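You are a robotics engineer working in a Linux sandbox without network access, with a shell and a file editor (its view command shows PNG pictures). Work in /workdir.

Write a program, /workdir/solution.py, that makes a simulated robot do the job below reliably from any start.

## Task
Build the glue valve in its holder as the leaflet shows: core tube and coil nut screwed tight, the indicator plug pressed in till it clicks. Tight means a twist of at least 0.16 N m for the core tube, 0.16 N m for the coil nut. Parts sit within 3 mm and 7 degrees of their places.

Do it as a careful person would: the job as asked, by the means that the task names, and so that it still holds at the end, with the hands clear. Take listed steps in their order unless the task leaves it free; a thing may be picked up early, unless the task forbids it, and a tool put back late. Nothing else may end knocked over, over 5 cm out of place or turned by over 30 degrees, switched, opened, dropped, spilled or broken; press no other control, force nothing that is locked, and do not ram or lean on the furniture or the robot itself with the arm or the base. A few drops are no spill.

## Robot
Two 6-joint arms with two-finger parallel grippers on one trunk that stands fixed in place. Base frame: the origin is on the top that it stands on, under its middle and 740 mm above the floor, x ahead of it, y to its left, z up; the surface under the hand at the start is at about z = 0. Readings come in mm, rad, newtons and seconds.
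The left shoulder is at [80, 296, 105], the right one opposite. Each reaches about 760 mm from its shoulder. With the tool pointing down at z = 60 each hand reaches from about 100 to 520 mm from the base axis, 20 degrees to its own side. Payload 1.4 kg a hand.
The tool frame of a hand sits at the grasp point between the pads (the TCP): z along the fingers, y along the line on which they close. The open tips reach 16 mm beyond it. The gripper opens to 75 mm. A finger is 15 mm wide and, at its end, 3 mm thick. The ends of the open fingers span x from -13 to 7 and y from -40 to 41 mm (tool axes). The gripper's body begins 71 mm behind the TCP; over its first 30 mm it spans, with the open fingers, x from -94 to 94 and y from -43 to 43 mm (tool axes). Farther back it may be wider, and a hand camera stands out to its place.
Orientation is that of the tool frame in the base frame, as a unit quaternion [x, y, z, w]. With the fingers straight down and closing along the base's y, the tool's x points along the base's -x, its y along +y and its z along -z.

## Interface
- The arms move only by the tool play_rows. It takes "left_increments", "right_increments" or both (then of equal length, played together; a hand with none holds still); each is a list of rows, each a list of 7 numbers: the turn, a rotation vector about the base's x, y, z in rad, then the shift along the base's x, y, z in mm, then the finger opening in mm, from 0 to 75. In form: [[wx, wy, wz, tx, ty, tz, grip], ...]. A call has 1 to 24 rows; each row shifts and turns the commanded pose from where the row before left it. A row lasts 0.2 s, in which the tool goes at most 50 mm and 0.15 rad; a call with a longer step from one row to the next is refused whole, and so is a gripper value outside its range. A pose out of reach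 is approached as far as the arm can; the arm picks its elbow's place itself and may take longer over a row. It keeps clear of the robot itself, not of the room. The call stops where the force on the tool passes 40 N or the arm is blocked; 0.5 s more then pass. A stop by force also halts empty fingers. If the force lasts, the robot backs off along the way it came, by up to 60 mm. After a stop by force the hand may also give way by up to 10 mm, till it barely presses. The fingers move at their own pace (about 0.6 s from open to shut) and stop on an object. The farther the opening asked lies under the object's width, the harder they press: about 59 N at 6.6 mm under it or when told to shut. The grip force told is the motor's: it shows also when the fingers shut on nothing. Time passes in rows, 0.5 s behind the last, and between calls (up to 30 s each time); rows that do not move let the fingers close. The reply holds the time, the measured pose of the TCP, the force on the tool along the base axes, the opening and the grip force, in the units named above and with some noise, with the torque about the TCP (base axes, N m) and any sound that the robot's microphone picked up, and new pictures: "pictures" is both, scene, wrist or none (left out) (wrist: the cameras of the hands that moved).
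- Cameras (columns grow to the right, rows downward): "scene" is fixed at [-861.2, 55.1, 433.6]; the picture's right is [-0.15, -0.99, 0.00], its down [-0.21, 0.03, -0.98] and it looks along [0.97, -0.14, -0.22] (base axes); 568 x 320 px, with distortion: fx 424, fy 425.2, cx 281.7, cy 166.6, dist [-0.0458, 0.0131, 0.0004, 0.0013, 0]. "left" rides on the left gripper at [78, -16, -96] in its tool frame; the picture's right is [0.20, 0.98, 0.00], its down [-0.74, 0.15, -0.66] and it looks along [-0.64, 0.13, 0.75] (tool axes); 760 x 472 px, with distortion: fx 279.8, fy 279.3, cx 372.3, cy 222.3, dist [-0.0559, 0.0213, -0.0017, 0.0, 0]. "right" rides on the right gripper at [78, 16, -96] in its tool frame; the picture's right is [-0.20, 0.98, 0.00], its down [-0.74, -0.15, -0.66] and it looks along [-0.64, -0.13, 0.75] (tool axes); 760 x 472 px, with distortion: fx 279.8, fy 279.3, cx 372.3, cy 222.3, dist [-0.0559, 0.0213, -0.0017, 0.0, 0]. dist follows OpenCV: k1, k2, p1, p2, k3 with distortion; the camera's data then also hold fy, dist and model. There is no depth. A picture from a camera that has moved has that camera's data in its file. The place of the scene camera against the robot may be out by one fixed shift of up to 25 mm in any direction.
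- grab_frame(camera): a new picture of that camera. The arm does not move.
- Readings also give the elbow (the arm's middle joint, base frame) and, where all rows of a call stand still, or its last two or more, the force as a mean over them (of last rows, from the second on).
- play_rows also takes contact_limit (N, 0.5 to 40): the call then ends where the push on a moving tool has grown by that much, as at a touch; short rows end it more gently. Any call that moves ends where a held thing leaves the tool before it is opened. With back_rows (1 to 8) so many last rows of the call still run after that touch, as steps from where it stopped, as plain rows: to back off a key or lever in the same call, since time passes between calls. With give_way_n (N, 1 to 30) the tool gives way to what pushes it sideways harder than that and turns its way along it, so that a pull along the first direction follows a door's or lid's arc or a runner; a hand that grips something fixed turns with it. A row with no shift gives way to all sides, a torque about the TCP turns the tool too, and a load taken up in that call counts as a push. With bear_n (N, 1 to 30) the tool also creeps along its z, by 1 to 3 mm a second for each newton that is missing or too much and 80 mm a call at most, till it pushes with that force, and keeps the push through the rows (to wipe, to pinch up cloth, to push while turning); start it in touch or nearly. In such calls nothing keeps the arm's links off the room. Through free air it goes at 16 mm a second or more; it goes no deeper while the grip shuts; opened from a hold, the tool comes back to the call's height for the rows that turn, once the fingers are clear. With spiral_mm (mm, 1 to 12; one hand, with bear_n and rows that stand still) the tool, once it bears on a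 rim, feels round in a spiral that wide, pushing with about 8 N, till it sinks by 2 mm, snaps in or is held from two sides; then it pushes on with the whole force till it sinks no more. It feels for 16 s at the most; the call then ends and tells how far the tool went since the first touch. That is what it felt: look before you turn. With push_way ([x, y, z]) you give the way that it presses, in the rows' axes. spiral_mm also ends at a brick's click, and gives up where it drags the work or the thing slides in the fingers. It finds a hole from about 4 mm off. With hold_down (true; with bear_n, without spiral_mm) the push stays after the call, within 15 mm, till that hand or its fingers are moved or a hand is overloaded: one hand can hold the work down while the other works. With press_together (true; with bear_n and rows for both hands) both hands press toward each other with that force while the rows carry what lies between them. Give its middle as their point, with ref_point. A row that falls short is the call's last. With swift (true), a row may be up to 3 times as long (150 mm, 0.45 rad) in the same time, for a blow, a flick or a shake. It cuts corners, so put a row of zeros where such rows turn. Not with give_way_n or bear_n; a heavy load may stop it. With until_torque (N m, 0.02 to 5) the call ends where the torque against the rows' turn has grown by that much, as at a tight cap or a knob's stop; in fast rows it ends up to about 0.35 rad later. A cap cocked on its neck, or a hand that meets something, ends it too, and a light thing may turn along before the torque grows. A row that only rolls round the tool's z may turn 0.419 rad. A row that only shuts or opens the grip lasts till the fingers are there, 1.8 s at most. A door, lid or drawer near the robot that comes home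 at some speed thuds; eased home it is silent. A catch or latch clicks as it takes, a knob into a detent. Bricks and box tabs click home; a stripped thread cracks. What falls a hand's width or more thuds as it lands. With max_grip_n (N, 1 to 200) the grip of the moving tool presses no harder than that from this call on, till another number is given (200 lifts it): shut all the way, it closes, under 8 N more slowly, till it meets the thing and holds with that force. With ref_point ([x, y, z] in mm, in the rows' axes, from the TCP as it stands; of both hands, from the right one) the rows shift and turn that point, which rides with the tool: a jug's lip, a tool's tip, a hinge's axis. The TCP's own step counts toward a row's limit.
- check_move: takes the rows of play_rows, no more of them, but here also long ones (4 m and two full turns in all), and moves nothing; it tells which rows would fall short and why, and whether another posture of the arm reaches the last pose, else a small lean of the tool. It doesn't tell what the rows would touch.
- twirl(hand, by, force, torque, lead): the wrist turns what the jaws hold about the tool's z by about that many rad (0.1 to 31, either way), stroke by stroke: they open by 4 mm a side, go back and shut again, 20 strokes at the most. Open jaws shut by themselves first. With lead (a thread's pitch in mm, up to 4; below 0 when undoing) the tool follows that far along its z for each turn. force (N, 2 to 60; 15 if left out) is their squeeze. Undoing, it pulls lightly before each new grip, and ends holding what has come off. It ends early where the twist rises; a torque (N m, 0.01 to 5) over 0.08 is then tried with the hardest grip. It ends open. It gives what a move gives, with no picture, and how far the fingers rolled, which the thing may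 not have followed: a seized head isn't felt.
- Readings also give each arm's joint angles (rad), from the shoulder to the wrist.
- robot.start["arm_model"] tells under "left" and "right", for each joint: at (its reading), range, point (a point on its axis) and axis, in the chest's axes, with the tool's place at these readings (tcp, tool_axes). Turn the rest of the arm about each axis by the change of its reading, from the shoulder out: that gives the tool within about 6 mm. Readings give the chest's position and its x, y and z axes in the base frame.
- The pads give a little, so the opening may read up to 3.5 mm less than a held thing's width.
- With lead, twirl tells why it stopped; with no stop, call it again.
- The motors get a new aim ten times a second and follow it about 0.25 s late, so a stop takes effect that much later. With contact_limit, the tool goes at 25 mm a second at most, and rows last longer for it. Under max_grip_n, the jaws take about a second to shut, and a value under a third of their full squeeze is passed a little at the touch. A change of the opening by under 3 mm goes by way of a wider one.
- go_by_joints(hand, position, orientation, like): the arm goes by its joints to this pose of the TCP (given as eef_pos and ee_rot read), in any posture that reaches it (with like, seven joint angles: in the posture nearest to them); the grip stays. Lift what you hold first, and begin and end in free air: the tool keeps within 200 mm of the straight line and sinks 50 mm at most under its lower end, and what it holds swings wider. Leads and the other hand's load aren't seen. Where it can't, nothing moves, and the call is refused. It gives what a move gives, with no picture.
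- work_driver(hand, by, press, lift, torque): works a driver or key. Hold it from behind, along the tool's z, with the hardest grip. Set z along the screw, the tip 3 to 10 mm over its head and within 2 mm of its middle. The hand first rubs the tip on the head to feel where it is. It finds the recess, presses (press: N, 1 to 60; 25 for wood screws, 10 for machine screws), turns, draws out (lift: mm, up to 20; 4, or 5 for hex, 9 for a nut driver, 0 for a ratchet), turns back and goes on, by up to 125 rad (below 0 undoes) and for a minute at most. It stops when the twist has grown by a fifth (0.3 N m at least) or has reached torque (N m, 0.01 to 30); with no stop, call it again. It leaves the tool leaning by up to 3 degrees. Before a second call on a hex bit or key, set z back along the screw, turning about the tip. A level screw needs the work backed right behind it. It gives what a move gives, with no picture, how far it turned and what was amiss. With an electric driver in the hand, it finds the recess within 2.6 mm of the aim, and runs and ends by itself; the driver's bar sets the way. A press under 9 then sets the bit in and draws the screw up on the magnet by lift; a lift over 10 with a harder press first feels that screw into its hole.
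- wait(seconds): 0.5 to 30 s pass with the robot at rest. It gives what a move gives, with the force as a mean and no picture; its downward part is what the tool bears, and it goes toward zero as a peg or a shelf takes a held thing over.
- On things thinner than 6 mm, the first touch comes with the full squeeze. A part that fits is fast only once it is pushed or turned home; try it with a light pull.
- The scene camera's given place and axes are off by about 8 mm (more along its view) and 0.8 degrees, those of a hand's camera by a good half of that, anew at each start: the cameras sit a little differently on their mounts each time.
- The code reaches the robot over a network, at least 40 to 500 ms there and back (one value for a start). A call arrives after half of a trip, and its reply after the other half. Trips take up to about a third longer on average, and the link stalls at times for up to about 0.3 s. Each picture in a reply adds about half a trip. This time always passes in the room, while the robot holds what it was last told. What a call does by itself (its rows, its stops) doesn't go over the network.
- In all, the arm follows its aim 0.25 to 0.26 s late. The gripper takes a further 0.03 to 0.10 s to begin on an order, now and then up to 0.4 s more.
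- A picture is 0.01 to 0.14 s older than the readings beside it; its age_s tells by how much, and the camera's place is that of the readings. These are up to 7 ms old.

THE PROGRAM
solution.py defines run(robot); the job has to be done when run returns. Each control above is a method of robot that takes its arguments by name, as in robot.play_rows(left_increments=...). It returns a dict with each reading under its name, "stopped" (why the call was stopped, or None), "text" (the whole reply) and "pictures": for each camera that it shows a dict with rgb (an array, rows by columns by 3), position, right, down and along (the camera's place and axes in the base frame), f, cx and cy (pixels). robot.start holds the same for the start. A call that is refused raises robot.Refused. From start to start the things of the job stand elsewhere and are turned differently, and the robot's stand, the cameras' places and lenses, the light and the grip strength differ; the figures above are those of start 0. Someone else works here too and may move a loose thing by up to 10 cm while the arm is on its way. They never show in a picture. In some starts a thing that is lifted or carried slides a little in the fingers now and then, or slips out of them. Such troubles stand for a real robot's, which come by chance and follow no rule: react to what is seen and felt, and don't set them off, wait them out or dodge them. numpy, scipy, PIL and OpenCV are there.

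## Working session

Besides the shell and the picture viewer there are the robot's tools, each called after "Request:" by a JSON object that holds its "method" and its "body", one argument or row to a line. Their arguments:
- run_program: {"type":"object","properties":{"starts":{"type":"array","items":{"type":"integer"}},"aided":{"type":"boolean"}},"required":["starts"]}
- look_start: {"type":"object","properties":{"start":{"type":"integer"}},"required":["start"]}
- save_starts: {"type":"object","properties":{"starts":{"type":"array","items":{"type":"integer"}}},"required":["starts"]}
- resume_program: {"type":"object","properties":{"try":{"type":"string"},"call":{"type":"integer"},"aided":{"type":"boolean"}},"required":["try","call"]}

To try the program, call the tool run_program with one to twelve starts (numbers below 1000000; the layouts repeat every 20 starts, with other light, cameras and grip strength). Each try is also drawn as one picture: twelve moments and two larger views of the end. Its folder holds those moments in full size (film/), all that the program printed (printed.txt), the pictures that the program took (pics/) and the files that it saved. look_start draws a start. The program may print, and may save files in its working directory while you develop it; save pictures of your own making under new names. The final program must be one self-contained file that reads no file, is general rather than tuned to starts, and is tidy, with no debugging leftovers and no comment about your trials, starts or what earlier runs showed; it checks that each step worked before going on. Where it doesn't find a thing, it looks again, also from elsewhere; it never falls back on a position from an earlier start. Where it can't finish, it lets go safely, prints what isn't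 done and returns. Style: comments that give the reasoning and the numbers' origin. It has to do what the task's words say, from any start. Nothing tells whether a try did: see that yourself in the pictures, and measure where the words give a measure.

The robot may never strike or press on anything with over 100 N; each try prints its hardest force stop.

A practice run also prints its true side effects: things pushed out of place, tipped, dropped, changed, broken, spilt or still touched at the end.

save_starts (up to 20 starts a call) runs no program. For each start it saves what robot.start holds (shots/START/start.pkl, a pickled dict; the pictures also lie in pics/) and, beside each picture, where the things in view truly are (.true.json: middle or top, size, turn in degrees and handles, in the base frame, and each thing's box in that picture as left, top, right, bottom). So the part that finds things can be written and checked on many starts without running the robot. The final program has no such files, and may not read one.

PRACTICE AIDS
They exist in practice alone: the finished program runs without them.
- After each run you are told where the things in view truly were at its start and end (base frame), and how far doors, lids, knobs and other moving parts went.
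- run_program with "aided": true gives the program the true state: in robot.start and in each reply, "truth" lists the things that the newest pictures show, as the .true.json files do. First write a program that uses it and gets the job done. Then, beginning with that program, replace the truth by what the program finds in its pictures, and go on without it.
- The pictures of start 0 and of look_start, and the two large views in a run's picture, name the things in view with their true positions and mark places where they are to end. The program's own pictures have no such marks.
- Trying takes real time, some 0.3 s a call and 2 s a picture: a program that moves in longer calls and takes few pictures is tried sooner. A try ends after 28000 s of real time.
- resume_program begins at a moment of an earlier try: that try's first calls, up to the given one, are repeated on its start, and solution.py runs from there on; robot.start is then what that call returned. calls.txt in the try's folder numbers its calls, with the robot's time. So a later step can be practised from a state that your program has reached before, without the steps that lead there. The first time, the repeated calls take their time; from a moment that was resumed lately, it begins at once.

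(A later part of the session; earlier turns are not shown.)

Request:
{"method": "run_program", "body": {
  "starts": [72,86,89,70,63,75,76,60,78,59],
  "aided": true
}}

```text
start 72: the program ran to its end; ended at 1628 s after 975 calls; force stops 0; side effects: none; picture: runs/046_start72/film.png
truly, at the start (base frame, mm): valve body middle [255.0, -168.0, 18.0], turned 26.0 degrees; brass nozzle middle [210.0, -15.0, 17.0], turned 115.0 degrees; armature needle middle [143.0, 248.0, 6.0], turned -58.0 degrees; return spring middle [241.0, 82.0, 33.0], turned -25.0 degrees; round coil middle [488.0, -172.0, 18.0], turned -136.0 degrees; core tube middle [189.0, -64.0, 33.0], turned 34.0 degrees; coil nut middle [258.0, -340.0, 8.0], turned 151.0 degrees; indicator plug middle [281.0, 64.0, 39.0], turned -25.0 degrees; shim carton middle [233.0, 445.0, 26.0], turned -45.0 degrees; valve parts block middle [222.0, 91.0, 15.0], turned -25.0 degrees; leaflet middle [498.0, 116.0, 133.0], turned -45.0 degrees; grease tub middle [764.0, -85.0, 37.0], turned -45.0 degrees; clogged element middle [760.0, -527.0, 32.0], turned -45.0 degrees
truly, at the end (base frame, mm): valve body middle [320.0, -72.0, 44.0], turned -46.0 degrees; round coil middle [305.0, -58.0, 84.0], turned -45.0 degrees; core tube middle [315.0, -67.0, 85.0], turned 11.0 degrees; coil nut middle [315.0, -67.0, 111.0], turned 111.0 degrees; indicator plug middle [291.0, -44.0, 101.0], turned -45.0 degrees; valve parts block middle [222.0, 92.0, 15.0], turned -25.0 degrees; leaflet middle [498.0, 116.0, 133.0], turned -45.0 degrees
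@213 plan needle 20.7 left lean -113.0 at [173. 259.   6.] [205. 233.   6.]
@255 ! play_rows None ["left hand out of reach, approached as far as the arm can: row 11 (row 11: the arm would meet the robot's body; short by 4.0 mm and 0.14 rad)"]
@256 needle: the left arm stopped: it fell short of its aim
@273 plan needle 16.3 left lean 90.0 at [222. 245.   6.] [213. 319.   6.]
@599 The tube is tight: 0.47 N m.
@914 The nut is tight: 0.30 N m.
@955 ! play_rows None ['heard: snap']
@972 The valve is built.
@972 bod 26/0/-46 noz 14/0/87 nee 38/1/69 spr 78/1/37 tub 52/0/11 coi 66/0/-45 nut 103/0/111 plu 83/0/-45
@975 real 1837 cpu 173 sim 1628.0

start 86: the program ran to its end; ended at 1431 s after 844 calls; force stops 0; side effects: none; picture: runs/046_start86/film.png
truly, at the start (base frame, mm): valve body middle [173.0, 39.0, 18.0], turned -73.0 degrees; brass nozzle middle [375.0, 27.0, 17.0], turned 2.0 degrees; armature needle middle [458.0, -165.0, 11.0], turned 67.0 degrees; return spring middle [283.0, 75.0, 33.0], turned -33.0 degrees; round coil middle [450.0, -386.0, 18.0], turned -156.0 degrees; core tube middle [223.0, -165.0, 33.0], turned 152.0 degrees; coil nut middle [304.0, -65.0, 8.0], turned 9.0 degrees; indicator plug middle [320.0, 50.0, 39.0], turned -33.0 degrees; shim carton middle [304.0, 375.0, 26.0], turned -45.0 degrees; valve parts block middle [265.0, 87.0, 15.0], turned -33.0 degrees; leaflet middle [546.0, 57.0, 133.0], turned -46.0 degrees
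truly, at the end (base frame, mm): valve body middle [390.0, -143.0, 44.0], turned -46.0 degrees; armature needle middle [386.0, -138.0, 62.0], turned -168.0 degrees; return spring middle [386.0, -138.0, 87.0], turned -1.0 degrees; round coil middle [376.0, -129.0, 84.0], turned -45.0 degrees; core tube middle [385.0, -138.0, 85.0], turned -144.0 degrees; coil nut middle [385.0, -138.0, 111.0], turned -3.0 degrees; indicator plug middle [362.0, -115.0, 101.0], turned 134.0 degrees; shim carton middle [304.0, 375.0, 26.0], turned -45.0 degrees; valve parts block middle [265.0, 87.0, 15.0], turned -33.0 degrees; leaflet middle [546.0, 57.0, 133.0], turned -46.0 degrees
@142 needle: the needle is not seen where it was
@146 plan needle 15.4 right lean 105.0 at [ 428. -155.   15.] [ 280. -286.    6.]
@471 The tube is tight: 0.37 N m.
@790 The nut is tight: 0.29 N m.
@828 ! play_rows None ['heard: snap']
@842 The valve is built.
@842 bod 26/0/-46 noz 14/0/73 nee 38/0/-168 spr 78/0/-1 tub 52/0/-144 coi 66/0/-45 nut 103/0/-3 plu 83/0/134
@844 real 1727 cpu 132 sim 1431.4

start 89: the program ran to its end; ended at 1747 s after 1009 calls; force stops 0; side effects: none; picture: runs/046_start89/film.png
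truly, at the start (base frame, mm): valve body middle [548.0, 134.0, 18.0], turned 138.0 degrees; brass nozzle middle [347.0, -65.0, 17.0], turned -90.0 degrees; armature needle middle [430.0, -114.0, 8.0], turned 65.0 degrees; return spring middle [412.0, -6.0, 33.0], turned -81.0 degrees; round coil middle [457.0, -232.0, 18.0], turned -86.0 degrees; core tube middle [290.0, -235.0, 33.0], turned 51.0 degrees; coil nut middle [314.0, -2.0, 8.0], turned 46.0 degrees; indicator plug middle [418.0, -50.0, 39.0], turned -81.0 degrees; leaflet middle [607.0, -225.0, 133.0], turned -86.0 degrees; valve parts block middle [408.0, 15.0, 15.0], turned -81.0 degrees; shim carton middle [680.0, 250.0, 26.0], turned -90.0 degrees; grease tub middle [680.0, -500.0, 37.0], turned -90.0 degrees
truly, at the end (base frame, mm): valve body middle [375.0, -177.0, 44.0], turned -91.0 degrees; round coil middle [375.0, -157.0, 84.0], turned -92.0 degrees; core tube middle [375.0, -170.0, 85.0], turned 33.0 degrees; coil nut middle [375.0, -170.0, 111.0], turned 22.0 degrees; indicator plug middle [376.0, -137.0, 101.0], turned -93.0 degrees; clogged element middle [365.0, -810.0, 32.0], turned -90.0 degrees; brown mailer right inner wall middle [210.0, 868.0, 2.0], turned to 0.0 degrees (shut 90.0, open 0.0)
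truly, parts that move: brown mailer right inner wall turns from 90 (shut) to 0 (open) degrees: 0 at the start, 0 to 0 on the way, 0 at the end
@44 plan body 8.0 left lean 23.0 at [555. 146.   0.] [217. -84.  -0.]
@166 needle: neither hand can take the needle where it is
@175 plan needle 15.4 right lean 105.0 at [423. -93.  11.] [266.  31.   6.]
@550 The tube is tight: 0.40 N m.
@962 The nut is tight: 0.40 N m.
@993 ! play_rows None ['heard: snap']
@1007 The valve is built.
@1007 bod 26/0/-91 noz 14/0/-154 nee 38/1/101 spr 78/1/-114 tub 52/0/33 coi 66/0/-92 nut 103/0/22 plu 83/0/-93
@1009 real 1936 cpu 149 sim 1747.0

start 70: the program ran to its end; ended at 1756 s after 976 calls; force stops 0; side effects: none; picture: runs/046_start70/film.png
truly, at the start (base frame, mm): valve body middle [193.0, 139.0, 18.0], turned -89.0 degrees; brass nozzle middle [384.0, 81.0, 15.0], turned 133.0 degrees; armature needle middle [260.0, 59.0, 6.0], turned 123.0 degrees; return spring middle [435.0, 222.0, 33.0], turned -115.0 degrees; round coil middle [316.0, -286.0, 18.0], turned 32.0 degrees; coil nut middle [250.0, 114.0, 8.0], turned -102.0 degrees; indicator plug middle [416.0, 182.0, 39.0], turned -115.0 degrees; valve parts block middle [444.0, 242.0, 15.0], turned -115.0 degrees; grease tub middle [680.0, -300.0, 37.0], turned -90.0 degrees; clogged element middle [365.0, -610.0, 32.0], turned -90.0 degrees; shim carton middle [680.0, 450.0, 26.0], turned -90.0 degrees; leaflet middle [624.0, 29.0, 133.0], turned -92.0 degrees
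truly, at the end (base frame, mm): valve body middle [375.0, 23.0, 44.0], turned -91.0 degrees; round coil middle [376.0, 43.0, 84.0], turned -92.0 degrees; core tube middle [375.0, 30.0, 85.0], turned 131.0 degrees; coil nut middle [375.0, 30.0, 111.0], turned 51.0 degrees; indicator plug middle [376.0, 63.0, 101.0], turned 88.0 degrees; clogged element middle [365.0, -610.0, 32.0], turned -90.0 degrees; valve parts block middle [444.0, 242.0, 15.0], turned -115.0 degrees; filter cover middle [345.0, -810.0, 89.0], turned -90.0 degrees
@89 plan nozzle 18.1 left lean -68.0 at [362.  76.  14.] [220. -45.   6.]
@506 The tube is tight: 0.42 N m.
@918 The nut is tight: 0.29 N m.
@957 ! play_rows None ['heard: snap']
@973 The valve is built.
@973 bod 26/0/-91 noz 14/0/178 nee 38/1/104 spr 77/2/-116 tub 52/0/131 coi 66/0/-92 nut 103/0/51 plu 83/0/88
@976 real 1960 cpu 152 sim 1755.7

start 63: the program ran to its end; ended at 1623 s after 928 calls; force stops 0; side effects: none; picture: runs/046_start63/film.png
truly, at the start (base frame, mm): valve body middle [147.0, -14.0, 18.0], turned -95.0 degrees; brass nozzle middle [429.0, 301.0, 17.0], turned 76.0 degrees; armature needle middle [196.0, 200.0, 6.0], turned -93.0 degrees; return spring middle [349.0, 156.0, 33.0], turned -68.0 degrees; round coil middle [246.0, -193.0, 18.0], turned -158.0 degrees; core tube middle [420.0, -169.0, 33.0], turned -98.0 degrees; coil nut middle [309.0, -132.0, 8.0], turned -156.0 degrees; indicator plug middle [366.0, 115.0, 39.0], turned -68.0 degrees; valve parts block middle [341.0, 176.0, 15.0], turned -68.0 degrees; grease tub middle [630.0, -350.0, 37.0], turned -90.0 degrees; shim carton middle [630.0, 400.0, 26.0], turned -90.0 degrees; leaflet middle [569.0, -34.0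, 133.0], turned -90.0 degrees; clogged element middle [315.0, -660.0, 32.0], turned -90.0 degrees
truly, at the end (base frame, mm): valve body middle [325.0, -27.0, 44.0], turned -91.0 degrees; round coil middle [325.0, -7.0, 84.0], turned -92.0 degrees; core tube middle [325.0, -20.0, 85.0], turned -112.0 degrees; coil nut middle [325.0, -20.0, 111.0], turned 35.0 degrees; indicator plug middle [326.0, 13.0, 101.0], turned -91.0 degrees; clogged element middle [315.0, -660.0, 32.0], turned -90.0 degrees; valve parts block middle [341.0, 176.0, 15.0], turned -68.0 degrees; filter cover middle [295.0, -860.0, 89.0], turned -90.0 degrees
@148 plan needle 13.8 left lean -97.0 at [230. 199.   6.] [221. -22.   6.]
@495 The tube is tight: 0.38 N m.
@863 The nut is tight: 0.27 N m.
@908 ! play_rows None ['heard: snap']
@925 The valve is built.
@925 bod 26/0/-91 noz 14/0/34 nee 38/1/164 spr 78/2/-76 tub 52/0/-112 coi 66/0/-92 nut 103/0/35 plu 83/0/-91
@928 real 1800 cpu 141 sim 1622.6

start 75: the program ran to its end; ended at 2931 s after 1699 calls; force stops 0; side effects: gv plug is still touched; picture: runs/046_start75/film.png
truly, at the start (base frame, mm): valve body middle [473.0, 92.0, 18.0], turned -57.0 degrees; brass nozzle middle [485.0, 174.0, 17.0], turned -168.0 degrees; armature needle middle [224.0, -30.0, 6.0], turned 79.0 degrees; return spring middle [394.0, 191.0, 33.0], turned -84.0 degrees; round coil middle [129.0, -122.0, 18.0], turned -160.0 degrees; core tube middle [398.0, -227.0, 33.0], turned -77.0 degrees; coil nut middle [476.0, -55.0, 8.0], turned 17.0 degrees; indicator plug middle [398.0, 148.0, 39.0], turned -84.0 degrees; valve parts block middle [391.0, 213.0, 15.0], turned -84.0 degrees; grease tub middle [680.0, -300.0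, 37.0], turned -90.0 degrees; clogged element middle [365.0, -610.0, 32.0], turned -90.0 degrees; shim carton middle [680.0, 450.0, 26.0], turned -90.0 degrees; leaflet middle [626.0, -3.0, 133.0], turned -92.0 degrees
truly, at the end (base frame, mm): valve body middle [375.0, 23.0, 44.0], turned -91.0 degrees; round coil middle [376.0, 43.0, 84.0], turned -94.0 degrees; core tube middle [375.0, 30.0, 85.0], turned -81.0 degrees; coil nut middle [375.0, 30.0, 111.0], turned -14.0 degrees; indicator plug middle [372.0, 63.0, 110.0], turned -85.0 degrees; valve parts block middle [391.0, 213.0, 15.0], turned -84.0 degrees; leaflet middle [626.0, -3.0, 133.0], turned -92.0 degrees
@168 plan needle 13.7 right lean 90.0 at [200. -29.   6.] [ 267. -112.    6.]
@500 The tube is tight: 0.47 N m.
@511 coil: the coil is not seen where it was
@519 plan coil 12.1 right lean -38.0 at [ 55. -82.   0.] [ 220. -227.    0.]
@1007 The nut is tight: 0.27 N m.
@1134 plug: the plug does not go in
@1348 plug: the plug does not go in
@1569 plug: the plug does not go in
@1699 ^^^^^^^^^^^^^^^^^^^^^^^^^^^^^^^^^^^^^^^
  File "solution.py", line 2393, in play
    q,aim=arm.q.copy(),arm.aim.copy(); r=_play(g,arm,aims,**k); g.robot.log[-1]['play']=(arm.name,q,aim,np.array(aims),arm.q.copy(),g.held_by(arm),sys._getframe(1).f_code.co_name); return r
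                                         ~~~~~^^^^^^^^^^^^^^^^
  File "solution.py", line 1287, in play
    self.call('play_rows', **{arm.name + '_increments': rows[first:first + 24]}, **options)
    ~~~~~~~~~^^^^^^^^^^^^^^^^^^^^^^^^^^^^^^^^^^^^^^^^^^^^^^^^^^^^^^^^^^^^^^^^^^^^^^^^^^^^^^
  File "solution.py", line 1272, in call
    self.reply = getattr(self.robot, control)(**arguments)
                 ~~~~~~~~~~~~~~~~~~~~~~~~~~~~^^^^^^^^^^^^^
  File "solution.py", line 2306, in f
    assert len(s.log)<LIMIT[0],'call limit'; rep=getattr(s._r,k)(**a); lite=dict(rep)
           ^^^^^^^^^^^^^^^^^^^
AssertionError: call limit

@1699 real 2948 cpu 281 sim 2930.7

start 76: the program ran to its end; ended at 491 s after 268 calls; force stops 0; side effects: gv needle is still touched; picture: runs/046_start76/film.png
truly, at the start (base frame, mm): valve body middle [437.0, -12.0, 18.0], turned 34.0 degrees; brass nozzle middle [210.0, 220.0, 17.0], turned 152.0 degrees; armature needle middle [375.0, -85.0, 6.0], turned 179.0 degrees; return spring middle [389.0, 223.0, 33.0], turned -72.0 degrees; round coil middle [174.0, -147.0, 18.0], turned 169.0 degrees; core tube middle [322.0, -77.0, 33.0], turned -43.0 degrees; coil nut middle [250.0, 134.0, 8.0], turned -86.0 degrees; indicator plug middle [403.0, 181.0, 39.0], turned -72.0 degrees; valve parts block middle [383.0, 244.0, 15.0], turned -72.0 degrees; grease tub middle [630.0, -300.0, 37.0], turned -90.0 degrees; shim carton middle [630.0, 450.0, 26.0], turned -90.0 degrees; leaflet middle [584.0, 30.0, 133.0], turned -90.0 degrees; clogged element middle [315.0, -610.0, 32.0], turned -90.0 degrees
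truly, at the end (base frame, mm): valve body middle [325.0, 23.0, 44.0], turned -90.0 degrees; armature needle middle [286.0, 140.0, 364.0], turned 99.0 degrees; return spring middle [389.0, 223.0, 33.0], turned -72.0 degrees; round coil middle [174.0, -147.0, 18.0], turned 169.0 degrees; core tube middle [322.0, -77.0, 33.0], turned -43.0 degrees; coil nut middle [250.0, 134.0, 8.0], turned -86.0 degrees; indicator plug middle [403.0, 181.0, 39.0], turned -72.0 degrees; clogged element middle [315.0, -610.0, 32.0], turned -90.0 degrees; filter cover middle [295.0, -810.0, 89.0], turned -90.0 degrees; valve parts block middle [383.0, 244.0, 15.0], turned -72.0 degrees; leaflet middle [584.0, 30.0, 133.0], turned -90.0 degrees
@44 plan body 7.6 right lean 15.0 at [429. -26.  -0.] [191.  64.   0.]
@179 plan needle 14.1 right lean 105.0 at [ 371. -115.    6.] [215. -84.   6.]
@246 needle: the left hand would have to swing too far so close to things
@248 needle: no place to put the needle down
@250 needle: no place to put the needle down
@252 needle: no place to put the needle down
@254 needle: no place to put the needle down
@256 needle: no place to put the needle down
@258 needle: no place to put the needle down
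@260 needle: no place to put the needle down
@262 needle: no place to put the needle down
@264 needle: no place to put the needle down
@266 needle: no place to put the needle down
@266 Not done: needle, spring, tube, coil, nut, plug (the needle is not in place)
@268 real 793 cpu 97 sim 491.0

start 60: the program ran to its end; ended at 1615 s after 891 calls; force stops 0; side effects: none; picture: runs/046_start60/film.png
truly, at the start (base frame, mm): valve body middle [449.0, -271.0, 18.0], turned -141.0 degrees; brass nozzle middle [158.0, -116.0, 17.0], turned -11.0 degrees; armature needle middle [200.0, -204.0, 6.0], turned 168.0 degrees; round coil middle [623.0, -324.0, 18.0], turned -17.0 degrees; core tube middle [265.0, -112.0, 33.0], turned -31.0 degrees; coil nut middle [377.0, 3.0, 8.0], turned 53.0 degrees; indicator plug middle [234.0, -53.0, 39.0], turned -32.0 degrees; shim carton middle [304.0, 375.0, 26.0], turned -45.0 degrees; valve parts block middle [177.0, -18.0, 15.0], turned -32.0 degrees; leaflet middle [568.0, 45.0, 133.0], turned -45.0 degrees
truly, at the end (base frame, mm): valve body middle [390.0, -143.0, 44.0], turned -46.0 degrees; round coil middle [376.0, -128.0, 84.0], turned -46.0 degrees; core tube middle [385.0, -138.0, 85.0], turned 175.0 degrees; coil nut middle [385.0, -138.0, 111.0], turned 37.0 degrees; indicator plug middle [363.0, -114.0, 101.0], turned -45.0 degrees; shim carton middle [304.0, 375.0, 26.0], turned -45.0 degrees; valve parts block middle [177.0, -18.0, 15.0], turned -32.0 degrees; leaflet middle [568.0, 45.0, 133.0], turned -45.0 degrees
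@140 plan needle 14.8 right lean 90.0 at [ 208. -224.    6.] [ 402. -277.    6.]
@156 needle: the needle is not seen where it was
@172 plan needle 15.3 right lean 90.0 at [ 252. -258.    6.] [ 353. -277.    6.]
@471 The tube is tight: 0.28 N m.
@845 The nut is tight: 0.28 N m.
@874 ! play_rows None ['heard: snap']
@888 The valve is built.
@888 bod 26/0/-46 noz 14/0/-41 nee 38/1/172 spr 78/1/-64 tub 52/0/175 coi 66/0/-46 nut 103/0/37 plu 83/0/-45
@891 real 1831 cpu 134 sim 1615.3

start 78: the program ran to its end; ended at 1480 s after 871 calls; force stops 0; side effects: none; picture: runs/046_start78/film.png
truly, at the start (base frame, mm): valve body middle [264.0, 373.0, 18.0], turned 178.0 degrees; brass nozzle middle [343.0, 267.0, 17.0], turned 86.0 degrees; armature needle middle [408.0, -2.0, 6.0], turned 31.0 degrees; return spring middle [391.0, 371.0, 33.0], turned -76.0 degrees; round coil middle [537.0, -117.0, 18.0], turned -43.0 degrees; core tube middle [243.0, 178.0, 33.0], turned 84.0 degrees; coil nut middle [218.0, 102.0, 8.0], turned -107.0 degrees; indicator plug middle [401.0, 329.0, 39.0], turned -76.0 degrees; valve parts block middle [385.0, 393.0, 15.0], turned -76.0 degrees; clogged element middle [365.0, -510.0, 32.0], turned -90.0 degrees; leaflet middle [601.0, 162.0, 133.0], turned -89.0 degrees; grease tub middle [680.0, -200.0, 37.0], turned -90.0 degrees; shim carton middle [680.0, 550.0, 26.0], turned -90.0 degrees; filter cover middle [345.0, -710.0, 89.0], turned -90.0 degrees
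truly, at the end (base frame, mm): valve body middle [375.0, 123.0, 44.0], turned -91.0 degrees; round coil middle [375.0, 143.0, 84.0], turned -89.0 degrees; core tube middle [375.0, 130.0, 85.0], turned 34.0 degrees; coil nut middle [375.0, 130.0, 111.0], turned -77.0 degrees; indicator plug middle [374.0, 163.0, 101.0], turned 91.0 degrees; clogged element middle [365.0, -510.0, 32.0], turned -90.0 degrees; valve parts block middle [385.0, 393.0, 15.0], turned -76.0 degrees; filter cover middle [345.0, -710.0, 89.0], turned -90.0 degrees
@123 plan needle 13.4 right lean 90.0 at [390.  14.   6.] [ 262. -118.    6.]
@446 The tube is tight: 0.32 N m.
@448 plan coil 8.9 right lean 30.0 at [ 537. -138.   -0.] [234.  17.   0.]
@820 The nut is tight: 0.30 N m.
@854 ! play_rows None ['heard: snap']
@868 The valve is built.
@868 bod 26/0/-91 noz 14/0/68 nee 38/1/118 spr 78/1/-119 tub 52/0/34 coi 66/0/-89 nut 103/0/-77 plu 83/0/91
@871 real 1725 cpu 135 sim 1479.8

start 59: the program ran to its end; ended at 1779 s after 1153 calls; force stops 0; side effects: none; picture: runs/046_start59/film.png
truly, at the start (base frame, mm): valve body middle [323.0, 172.0, 18.0], turned -7.0 degrees; armature needle middle [366.0, 354.0, 6.0], turned 158.0 degrees; return spring middle [460.0, 205.0, 33.0], turned -68.0 degrees; round coil middle [350.0, -128.0, 18.0], turned -93.0 degrees; core tube middle [203.0, 135.0, 33.0], turned 150.0 degrees; coil nut middle [289.0, 118.0, 8.0], turned -161.0 degrees; indicator plug middle [476.0, 164.0, 39.0], turned -68.0 degrees; valve parts block middle [451.0, 225.0, 15.0], turned -68.0 degrees; grease tub middle [680.0, -300.0, 37.0], turned -90.0 degrees; clogged element middle [365.0, -610.0, 32.0], turned -90.0 degrees; shim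 carton middle [680.0, 450.0, 26.0], turned -90.0 degrees; leaflet middle [624.0, 27.0, 133.0], turned -91.0 degrees
truly, at the end (base frame, mm): valve body middle [375.0, 23.0, 44.0], turned -91.0 degrees; round coil middle [375.0, 43.0, 84.0], turned -91.0 degrees; core tube middle [375.0, 30.0, 85.0], turned 106.0 degrees; coil nut middle [375.0, 30.0, 111.0], turned 163.0 degrees; indicator plug middle [375.0, 62.0, 101.0], turned -93.0 degrees; clogged element middle [365.0, -610.0, 32.0], turned -90.0 degrees; filter cover middle [345.0, -810.0, 89.0], turned -90.0 degrees; valve parts block middle [451.0, 225.0, 15.0], turned -68.0 degrees
@588 ! play_rows stopped in row 1 (left hand): the held thing left the tool; the commanded pose is now the measured one []
@589 tube: the left arm stopped: stopped in row 1 (left hand): the held thing left the tool; the commanded pose is now the measured one
@643 The tube is tight: 0.40 N m.
@1085 The nut is tight: 0.28 N m.
@1133 ! play_rows None ['heard: snap']
@1150 The valve is built.
@1150 bod 26/0/-91 noz 14/0/-135 nee 38/1/61 spr 78/1/-75 tub 52/0/106 coi 66/0/-91 nut 103/0/163 plu 83/0/-93
@1153 real 2039 cpu 165 sim 1778.6
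```

```bash
cd /workdir; grep -n "CHECKPOINT plug" -A70 runs/046_start75/trace.txt | cut -c1-210
```

```text
218:CHECKPOINT plug 1009
219-plan plug 6.0 left lean 15.0 at [403. 140.  22.] None
220-1013 l expect plug hol=0.75/0.5 plu=0.71/0.5 |  z 21.6 tilt 0.1 | true [398, 148, 39] foot 21 tilt 0 yaw -84
221-1016 l expect plug hol=0.75/0.4 plu=0.62/0.7 |  z 21.6 tilt 0.1 | true [398, 148, 39] foot 21 tilt 0 yaw -84
222-1021 l expect plug hol=0.74/1.0 plu=0.62/1.0 |  z 21.6 tilt 0.1 | true [398, 148, 39] foot 21 tilt 0 yaw -84
223-1023 l seize plug hol=0.79/0.6 plu=0.65/0.8 |  z 21.5 tilt 0.6 | true [398, 148, 39] foot 21 tilt 0 yaw -83
224-1025 l expect plug hol=0.75/0.6 plu=0.61/0.8 |  z 51.2 tilt 0.7 | true [398, 148, 68] foot 51 tilt 0 yaw -83
225-1028 l expect plug hol=0.73/0.7 plu=0.59/0.8 coi=0.36/1.1 | xy [0.02 0.74] depth -26.6 sd [0.41 0.57 0.52] z 118.6 tilt 0.6 | true [372, 63, 135] foot 118 tilt 1 yaw -85
226-1032 r witnesses plug hol=0.63/1.5 coi=0.58/1.2 plu=0.48/0.4 | xy [0.25 0.87] depth -26.5 sd [0.45 0.45 0.4 ] z 118.6 tilt 0.7 | true [372, 63, 135] foot 118 tilt 1 yaw -85
227-1036 l hover plug hol=0.71/0.5 plu=0.58/0.7 coi=0.40/0.4 | xy [-0.04  0.23] depth -3.9 sd [0.34 0.46 0.42] z 96.0 tilt 0.2 | true [372, 63, 113] foot 95 tilt 1 yaw -86
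228-1037 r hover plug hol=0.64/0.6 coi=0.60/1.0 plu=0.44/0.3 | xy [-0.14  0.12] depth -3.8 sd [0.35 0.38 0.34] z 95.9 tilt 0.1 | true [372, 63, 113] foot 95 tilt 1 yaw -86
229-1039 l insert plug hol=0.73/1.5 plu=0.56/0.7 coi=0.43/0.6 | xy [-0.01  0.18] depth -0.2 sd [0.31 0.38 0.34] z 92.3 tilt 0.4 | true [372, 63, 109] foot 91 tilt 1 yaw -86
230-1043 l hover plug hol=0.72/0.4 plu=0.59/0.8 coi=0.43/0.4 | xy [0.11 0.02] depth -2.5 sd [0.28 0.4  0.37] z 94.6 tilt 0.2 | true [372, 63, 111] foot 94 tilt 1 yaw -86
231-1044 r hover plug hol=0.63/0.6 coi=0.59/1.0 plu=0.46/0.4 | xy [0.08 0.06] depth -2.6 sd [0.3  0.35 0.32] z 94.7 tilt 0.2 | true [372, 63, 111] foot 94 tilt 1 yaw -86
232-1046 l insert plug hol=0.73/0.5 plu=0.57/0.7 coi=0.43/0.6 | xy [0.23 0.24] depth -0.3 sd [0.26 0.34 0.32] z 92.4 tilt 0.4 | true [372, 63, 109] foot 91 tilt 1 yaw -86
233-1051 l hover plug hol=0.74/0.8 plu=0.58/0.7 coi=0.39/0.5 | xy [-0.06  1.08] depth -2.9 sd [0.25 0.37 0.35] z 95.0 tilt 0.1 | true [373, 63, 112] foot 94 tilt 1 yaw -84
234-1052 r hover plug hol=0.64/0.6 coi=0.61/1.0 plu=0.47/0.2 | xy [-0.05  1.08] depth -2.9 sd [0.27 0.32 0.3 ] z 95.0 tilt 0.1 | true [373, 63, 112] foot 94 tilt 1 yaw -84
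235-1054 l insert plug hol=0.73/0.6 plu=0.55/0.7 coi=0.37/0.6 | xy [0.07 1.24] depth -0.4 sd [0.23 0.32 0.3 ] z 92.5 tilt 0.4 | true [373, 63, 109] foot 91 tilt 1 yaw -84
236-1062 l hover plug hol=0.73/1.1 plu=0.58/0.7 coi=0.45/0.6 | xy [-0.32 -0.8 ] depth -2.4 sd [0.23 0.36 0.36] z 94.6 tilt 0.4 | true [371, 63, 111] foot 93 tilt 1 yaw -85
237-1063 r hover plug hol=0.63/0.6 coi=0.61/1.0 plu=0.43/0.3 | xy [-0.36 -0.82] depth -2.4 sd [0.25 0.32 0.31] z 94.6 tilt 0.3 | true [371, 63, 111] foot 93 tilt 1 yaw -85
238-1065 l insert plug hol=0.74/1.4 plu=0.57/0.7 coi=0.39/0.7 | xy [-0.16 -0.67] depth -0.2 sd [0.22 0.31 0.3 ] z 92.4 tilt 0.5 | true [371, 63, 109] foot 91 tilt 1 yaw -85
239-1072 l hover plug hol=0.74/0.6 plu=0.60/0.7 coi=0.45/0.3 | xy [-0.59  0.01] depth -1.7 sd [0.22 0.35 0.35] z 93.8 tilt 0.2 | true [372, 63, 110] foot 93 tilt 1 yaw -85
240-1073 r hover plug hol=0.64/0.6 coi=0.61/1.0 plu=0.45/0.4 | xy [-0.61 -0.  ] depth -1.7 sd [0.24 0.31 0.3 ] z 93.9 tilt 0.2 | true [372, 63, 110] foot 93 tilt 1 yaw -85
241-1075 l insert plug hol=0.73/0.8 plu=0.56/0.6 coi=0.42/0.6 | xy [-0.59  0.13] depth -0.4 sd [0.21 0.3  0.29] z 92.6 tilt 0.3 | true [372, 63, 109] foot 91 tilt 1 yaw -85
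242-1082 l hover plug hol=0.73/0.4 plu=0.60/0.6 coi=0.42/0.5 | xy [ 0.77 -0.07] depth -3.4 sd [0.2  0.35 0.35] z 95.5 tilt 0.6 | true [372, 62, 112] foot 94 tilt 1 yaw -85
243-1083 r hover plug hol=0.64/0.6 coi=0.60/1.0 plu=0.44/0.3 | xy [ 0.85 -0.02] depth -3.3 sd [0.23 0.3  0.3 ] z 95.5 tilt 0.6 | true [372, 62, 112] foot 94 tilt 1 yaw -85
244-1085 l insert plug hol=0.72/0.9 plu=0.59/0.7 coi=0.46/0.5 | xy [0.95 0.05] depth -0.4 sd [0.19 0.29 0.29] z 92.6 tilt 0.6 | true [372, 62, 109] foot 92 tilt 1 yaw -85
245-1094 l hover plug hol=0.73/0.5 plu=0.59/0.7 coi=0.40/0.4 | xy [-1.23  1.24] depth -3.2 sd [0.2  0.35 0.36] z 95.4 tilt 0.3 | true [373, 64, 112] foot 94 tilt 1 yaw -85
246-1095 r hover plug hol=0.64/0.5 coi=0.60/1.0 plu=0.44/0.4 | xy [-1.24  1.23] depth -3.2 sd [0.22 0.3  0.31] z 95.3 tilt 0.2 | true [373, 64, 112] foot 94 tilt 1 yaw -85
247-1097 l insert plug hol=0.73/0.6 plu=0.57/0.6 coi=0.43/0.4 | xy [-1.26  1.37] depth -0.5 sd [0.19 0.29 0.3 ] z 92.7 tilt 0.2 | true [373, 64, 109] foot 91 tilt 1 yaw -85
248-1108 l hover plug hol=0.70/0.8 plu=0.58/0.7 coi=0.42/0.3 | xy [ 1.25 -0.73] depth -3.1 sd [0.2  0.36 0.37] z 95.2 tilt 0.6 | true [371, 61, 112] foot 94 tilt 1 yaw -84
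249-1109 r hover plug hol=0.65/0.5 coi=0.61/1.0 plu=0.45/0.2 | xy [ 1.29 -0.72] depth -3.0 sd [0.22 0.3  0.31] z 95.2 tilt 0.6 | true [371, 61, 112] foot 94 tilt 1 yaw -84
250-1111 l insert plug hol=0.68/1.2 plu=0.58/0.7 coi=0.39/0.5 | xy [ 0.94 -1.14] depth -0.4 sd [0.18 0.29 0.29] z 92.5 tilt 0.2 | true [370, 62, 109] foot 92 tilt 1 yaw -84
251-1118 l hover plug hol=0.73/0.8 plu=0.59/0.6 coi=0.39/0.3 | xy [0.75 1.02] depth -2.8 sd [0.19 0.34 0.34] z 94.9 tilt 0.6 | true [372, 62, 111] foot 94 tilt 1 yaw -85
252-1119 r hover plug hol=0.64/0.5 coi=0.60/1.0 plu=0.46/0.3 | xy [0.74 1.  ] depth -2.7 sd [0.21 0.29 0.3 ] z 94.9 tilt 0.6 | true [372, 62, 111] foot 94 tilt 1 yaw -85
253-1121 l insert plug hol=0.73/0.8 plu=0.57/0.7 coi=0.36/0.5 | xy [0.94 1.09] depth -0.3 sd [0.18 0.28 0.29] z 92.5 tilt 0.3 | true [372, 62, 109] foot 92 tilt 1 yaw -85
254-1130 l hover plug hol=0.70/0.6 plu=0.58/0.7 coi=0.37/0.4 | xy [-1.15 -0.91] depth -3.1 sd [0.19 0.33 0.35] z 95.3 tilt 0.5 | true [371, 64, 112] foot 94 tilt 1 yaw -85
255-1131 r hover plug hol=0.64/0.5 coi=0.60/0.9 plu=0.45/0.4 | xy [-1.14 -0.92] depth -3.0 sd [0.21 0.29 0.3 ] z 95.2 tilt 0.5 | true [371, 64, 112] foot 94 tilt 1 yaw -85
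256-1133 l insert plug hol=0.69/0.9 plu=0.56/0.8 coi=0.37/0.4 | xy [-0.87 -0.77] depth -0.3 sd [0.18 0.28 0.28] z 92.5 tilt 0.4 | true [371, 64, 109] foot 91 tilt 2 yaw -85
257-*** plug: the plug does not go in
258-1136 l recover plug hol=0.72/0.5 plu=0.56/0.6 coi=0.36/0.6 | xy [-1.54 -1.77] depth -27.1 sd [0.26 0.39 0.44] z 119.2 tilt 0.4 | true [370, 64, 136] foot 118 tilt 2 yaw -85
259-1143 l put_down plug hol=0.56/1.4 plu=0.68/0.7 |  z 9.4 tilt 0.4 | true [219, 45, 25] foot 8 tilt 1 yaw -45
260-1146 l put_down plug hol=0.55/0.7 plu=0.70/0.6 |  z 1.1 tilt 0.1 | true [220, 44, 18] foot 0 tilt 1 yaw -45
261-1150 l put_down plug hol=0.57/0.6 plu=0.68/0.7 |  z 1.6 tilt 0.8 | true [220, 44, 18] foot 0 tilt 0 yaw -45
262-find rack 1 (np.float64(0.78), np.int64(1), array([397., 206.,  15.]), np.float64(1.0)) ([391.0, 213.0, 15.0], 0)
263-1154 lookout (no plug)
264-lookout [397. 206.  15.] ('left', array([344., 403., 144.]))
265-find rack 2 (np.float64(1.6), np.int64(2), array([398., 204.,  15.]), np.float64(1.0)) ([391.0, 213.0, 15.0], 0)
266-find plug 1 (np.float64(0.19), np.int64(1), array([219.,  36.,  18.]), np.float64(1.0)) ([220.0, 44.0, 18.0], 0)
267-1159 lookout (no plug)
268-lookout [219.  36.  18.] ('left', array([ 44., 138., 143.]))
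269-find plug 2 (np.float64(0.63), np.int64(2), array([223.,  39.,  17.]), np.float64(1.0)) ([220.0, 44.0, 18.0], 0)
270-plan plug 7.4 right lean 23.0 at [224.  39.   0.] None
271-1167 r expect plug hol=0.76/1.1 plu=0.52/2.1 |  z 0.0 tilt 0.0 | true [220, 44, 18] foot 0 tilt 0 yaw -45
272-1170 r expect plug hol=0.62/1.5 plu=0.54/0.5 |  z 0.0 tilt 0.0 | true [220, 44, 18] foot 0 tilt 0 yaw -45
273-1178 r expect plug hol=0.66/1.2 plu=0.51/1.2 |  z 0.0 tilt 0.0 | true [220, 44, 18] foot 0 tilt 0 yaw -45
274-1186 r seize plug hol=0.63/0.8 plu=0.47/1.3 |  z 0.2 tilt 0.3 | true [221, 44, 18] foot 0 tilt 0 yaw -47
275-1188 r expect plug hol=0.65/1.0 plu=0.46/0.8 |  z 30.6 tilt 0.7 | true [220, 44, 48] foot 30 tilt 1 yaw -47
276-1191 r expect plug hol=0.78/0.6 plu=0.51/0.9 coi=0.57/1.8 | xy [-0.06 -1.6 ] depth -25.4 sd [0.29 0.6  0.52] z 117.7 tilt 0.4 | true [370, 61, 136] foot 118 tilt 0 yaw -85
277-1195 l witnesses plug hol=0.61/1.0 plu=0.37/0.9 coi=0.50/0.8 | xy [ 0.37 -1.63] depth -25.8 sd [0.37 0.49 0.45] z 118.1 tilt 0.5 | true [370, 61, 136] foot 118 tilt 0 yaw -85
278-1219 r hover plug hol=0.78/0.7 plu=0.58/0.9 coi=0.62/1.3 | xy [ 1.64 -0.2 ] depth -4.0 sd [0.26 1.17 0.69] z 96.3 tilt 3.6 | true [371, 61, 113] foot 95 tilt 0 yaw -85
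279-1220 l hover plug hol=0.59/0.8 coi=0.48/0.6 plu=0.45/0.4 | xy [ 1.98 -0.2 ] depth -4.1 sd [0.28 0.62 0.38] z 96.4 tilt 3.7 | true [371, 61, 113] foot 95 tilt 0 yaw -85
280-1226 r hover plug hol=0.78/1.0 plu=0.60/0.6 coi=0.61/1.2 | xy [0.11 0.22] depth -3.1 sd [0.24 0.63 0.39] z 95.5 tilt 1.0 | true [371, 62, 112] foot 93 tilt 4 yaw -85
281-1227 l hover plug hol=0.61/0.8 coi=0.48/0.6 plu=0.46/0.3 | xy [0.15 0.21] depth -3.1 sd [0.27 0.49 0.32] z 95.5 tilt 1.0 | true [371, 62, 112] foot 93 tilt 4 yaw -85
282-1229 r insert plug hol=0.79/1.0 plu=0.61/0.5 coi=0.63/2.9 | xy [-0.89  0.35] depth -0.4 sd [0.23 0.48 0.3 ] z 92.7 tilt 0.9 | true [372, 63, 109] foot 91 tilt 4 yaw -85
283-1234 r hover plug hol=0.84/0.7 plu=0.61/0.4 coi=0.63/1.3 | xy [-0.37 -0.46] depth -2.3 sd [0.22 0.48 0.32] z 94.7 tilt 0.9 | true [371, 62, 111] foot 93 tilt 4 yaw -85
284-1235 l hover plug hol=0.60/0.7 coi=0.47/0.6 plu=0.40/0.2 | xy [-0.3  -0.49] depth -2.3 sd [0.25 0.41 0.29] z 94.7 tilt 0.9 | true [371, 62, 111] foot 93 tilt 4 yaw -85
285-1239 r hover plug hol=0.85/0.6 plu=0.64/0.3 coi=0.62/1.0 | xy [ 0.05 -0.12] depth -2.2 sd [0.21 0.4  0.27] z 94.6 tilt 1.0 | true [371, 62, 111] foot 93 tilt 4 yaw -85
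286-1240 l hover plug hol=0.58/0.7 coi=0.47/0.6 plu=0.42/0.3 | xy [ 0.19 -0.22] depth -2.0 sd [0.25 0.37 0.3 ] z 94.4 tilt 1.0 | true [371, 62, 111] foot 93 tilt 4 yaw -85
287-1242 r insert plug hol=0.77/1.6 plu=0.63/0.3 coi=0.64/2.5 | xy [-0.47 -0.09] depth -0.6 sd [0.2  0.37 0.26] z 93.0 tilt 1.1 | true [371, 62, 110] foot 91 tilt 4 yaw -84
288-1247 r hover plug hol=0.84/1.1 plu=0.65/0.2 coi=0.63/0.8 | xy [-0.04  0.7 ] depth -1.4 sd [0.2  0.39 0.28] z 93.8 tilt 1.3 | true [372, 62, 110] foot 92 tilt 4 yaw -84
```

```bash
cd /workdir && grep -n "CHECKPOINT needle" -A45 runs/046_start76/trace.txt | cut -c1-210; cat a9.py
```

```text
53:CHECKPOINT needle 179
54-*** plan needle 14.1 right lean 105.0 at [ 371. -115.    6.] [215. -84.   6.]
55-186 r expect needle hol=0.69/1.2 nee=0.50/2.0 |  z 6.3 tilt 90.0 | true [375, -85, 6] foot 0 tilt 90 yaw 179
56-189 r expect needle hol=0.74/1.4 nee=0.59/1.5 |  z 6.3 tilt 90.0 | true [375, -85, 6] foot 0 tilt 90 yaw 179
57-196 r expect needle hol=0.73/1.8 nee=0.56/1.0 |  z 6.3 tilt 90.0 | true [375, -85, 6] foot 0 tilt 90 yaw 179
58-198 r seize needle hol=0.63/0.9 nee=0.52/0.8 |  z 6.6 tilt 90.5 | true [375, -85, 7] foot 0 tilt 90 yaw 180
59-200 r expect needle hol=0.65/1.0 nee=0.49/1.0 |  z 38.1 tilt 90.7 | true [375, -84, 38] foot 31 tilt 90 yaw -180
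60-204 r put_down needle hol=0.59/2.5 nee=0.55/0.8 |  z 19.0 tilt 90.4 | true [205, -57, 17] foot 11 tilt 90 yaw -164
61-208 r put_down needle hol=0.56/2.0 nee=0.57/0.6 |  z 7.9 tilt 90.2 | true [207, -58, 6] foot 0 tilt 89 yaw -165
62-212 r put_down needle hol=0.61/1.3 nee=0.59/1.2 |  z 7.9 tilt 90.9 | true [205, -58, 6] foot -2 tilt 90 yaw -165
63-plan needle 8.3 left lean -52.0 at [212. -86.   8.] None
64-220 l expect needle hol=0.67/2.1 nee=0.49/1.1 |  z 7.4 tilt 90.8 | true [205, -58, 6] foot -2 tilt 90 yaw -165
65-223 l expect needle hol=0.61/0.8 nee=0.52/1.0 |  z 7.0 tilt 90.4 | true [205, -58, 6] foot -2 tilt 90 yaw -165
66-226 l expect needle hol=0.59/1.4 nee=0.51/0.5 |  z 6.7 tilt 90.2 | true [205, -58, 6] foot -2 tilt 90 yaw -165
67-232 l seize needle hol=0.62/0.9 nee=0.45/0.5 |  z 6.5 tilt 89.8 | true [205, -58, 6] foot -2 tilt 90 yaw -165
68-234 l expect needle hol=0.63/1.0 nee=0.48/0.3 |  z 36.6 tilt 89.6 | true [205, -58, 37] foot 28 tilt 90 yaw -165
69-238 l expect needle hol=0.69/1.9 nee=0.53/0.2 bod=0.62/0.9 | xy [ 1.4  -0.95] depth -28.6 sd [0.38 0.3  0.79] z 74.4 tilt 0.6 | true [324, 28, 97] foot 73 tilt 0 yaw 103
70-245 l hover needle hol=0.67/1.2 nee=0.59/3.7 bod=0.57/0.8 | xy [-2.38  4.93] depth -5.1 sd [0.74 0.43 2.71] z 51.2 tilt 12.3 | true [325, 29, 71] foot 47 tilt 1 yaw 102
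71-*** needle: the left hand would have to swing too far so close to things
72-248 l recover needle hol=0.70/1.5 bod=0.58/0.5 nee=0.52/1.8 | xy [-2.01  5.76] depth -30.0 sd [0.71 0.44 2.39] z 76.1 tilt 13.1 | true [325, 28, 98] foot 74 tilt 1 yaw 102
73-*** needle: no place to put the needle down
74-250 l recover needle hol=0.71/1.2 bod=0.57/0.3 nee=0.53/1.2 | xy [-2.29  5.94] depth -56.9 sd [0.76 0.53 2.25] z 103.1 tilt 13.3 | true [325, 28, 125] foot 101 tilt 1 yaw 102
75-*** needle: no place to put the needle down
76-252 l recover needle hol=0.67/1.4 bod=0.68/0.9 nee=0.51/1.4 | xy [-4.15  5.65] depth -82.2 sd [0.88 0.61 2.13] z 128.3 tilt 12.7 | true [324, 31, 152] foot 127 tilt 6 yaw 102
77-*** needle: no place to put the needle down
78-254 l recover needle hol=0.71/1.7 bod=0.56/0.2 nee=0.57/1.4 | xy [-8.18  4.9 ] depth -106.8 sd [1.03 0.79 2.01] z 153.0 tilt 13.5 | true [323, 35, 177] foot 152 tilt 10 yaw 102
79-*** needle: no place to put the needle down
80-256 l recover needle hol=0.73/1.3 bod=0.57/0.2 nee=0.58/1.2 | xy [-13.83   3.08] depth -131.9 sd [1.19 1.   1.9 ] z 178.3 tilt 15.7 | true [320, 42, 203] foot 178 tilt 15 yaw 102
81-*** needle: no place to put the needle down
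82-258 l recover needle hol=0.62/1.7 bod=0.77/0.3 nee=0.56/1.1 | xy [-21.56   0.87] depth -158.7 sd [1.38 1.2  1.81] z 205.3 tilt 19.0 | true [317, 51, 231] foot 206 tilt 20 yaw 102
83-*** needle: no place to put the needle down
84-260 l recover needle hol=0.61/0.9 bod=0.70/0.5 nee=0.57/1.1 | xy [-30.99  -2.07] depth -186.5 sd [1.6  1.46 1.72] z 233.5 tilt 23.4 | true [314, 61, 259] foot 234 tilt 26 yaw 102
85-*** needle: no place to put the needle down
86-262 l recover needle hol=0.61/0.8 nee=0.61/1.0 |  z 260.2 tilt 28.0 | true [309, 76, 285] foot 261 tilt 31 yaw 101
87-*** needle: no place to put the needle down
88-264 l recover needle hol=0.63/0.7 nee=0.59/1.4 |  z 288.0 tilt 33.2 | true [303, 93, 312] foot 289 tilt 37 yaw 101
89-*** needle: no place to put the needle down
90-266 l recover needle hol=0.60/0.4 nee=0.54/0.9 |  z 315.4 tilt 38.7 | true [296, 113, 338] foot 316 tilt 43 yaw 100
91-*** needle: no place to put the needle down
92-*** Not done: needle, spring, tube, coil, nut, plug (the needle is not in place)
93-268 l recover needle hol=0.61/0.4 nee=0.43/0.7 |  z 343.1 tilt 44.7 | true [286, 140, 364] foot 343 tilt 49 yaw 99
94-*** real 793 cpu 97 sim 491.0
from off import *
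run=sys.argv[1]; L=pickle.load(open(f'runs/{run}/log.pkl','rb')); W=World(pickle.load(open(f'runs/{run}/first.pkl','rb')))
for a in sys.argv[2:]:
    lo,hi=(a.split('-')*2)[:2]
    for n in range(int(lo),int(hi)+1):
        e=L[n]; r=e['rep']; A=e['args']; h=A.get('hand') or ('left' if 'left_increments' in A else 'right'); arm=W.arms[h]; q=arm.links.posture(r[h+'_joint angles'])
        pl=e.get('play'); o=W.other(arm); qo=o.links.posture(r[o.name+'_joint angles'])
        print(n,e['call'][:4],h[0],len(A.get(h+'_increments',[])),pl and pl[-1],'q',(q/DEG).round(),'p',np.round(r[h+'_eef_pos']),'el',np.round(r[h+'_elbow']),'F',np.round(r[h+'_force']),'other',np.round(r[o.name+'_eef_pos']),(r['stopped'] or '')[:90])
    print()
```

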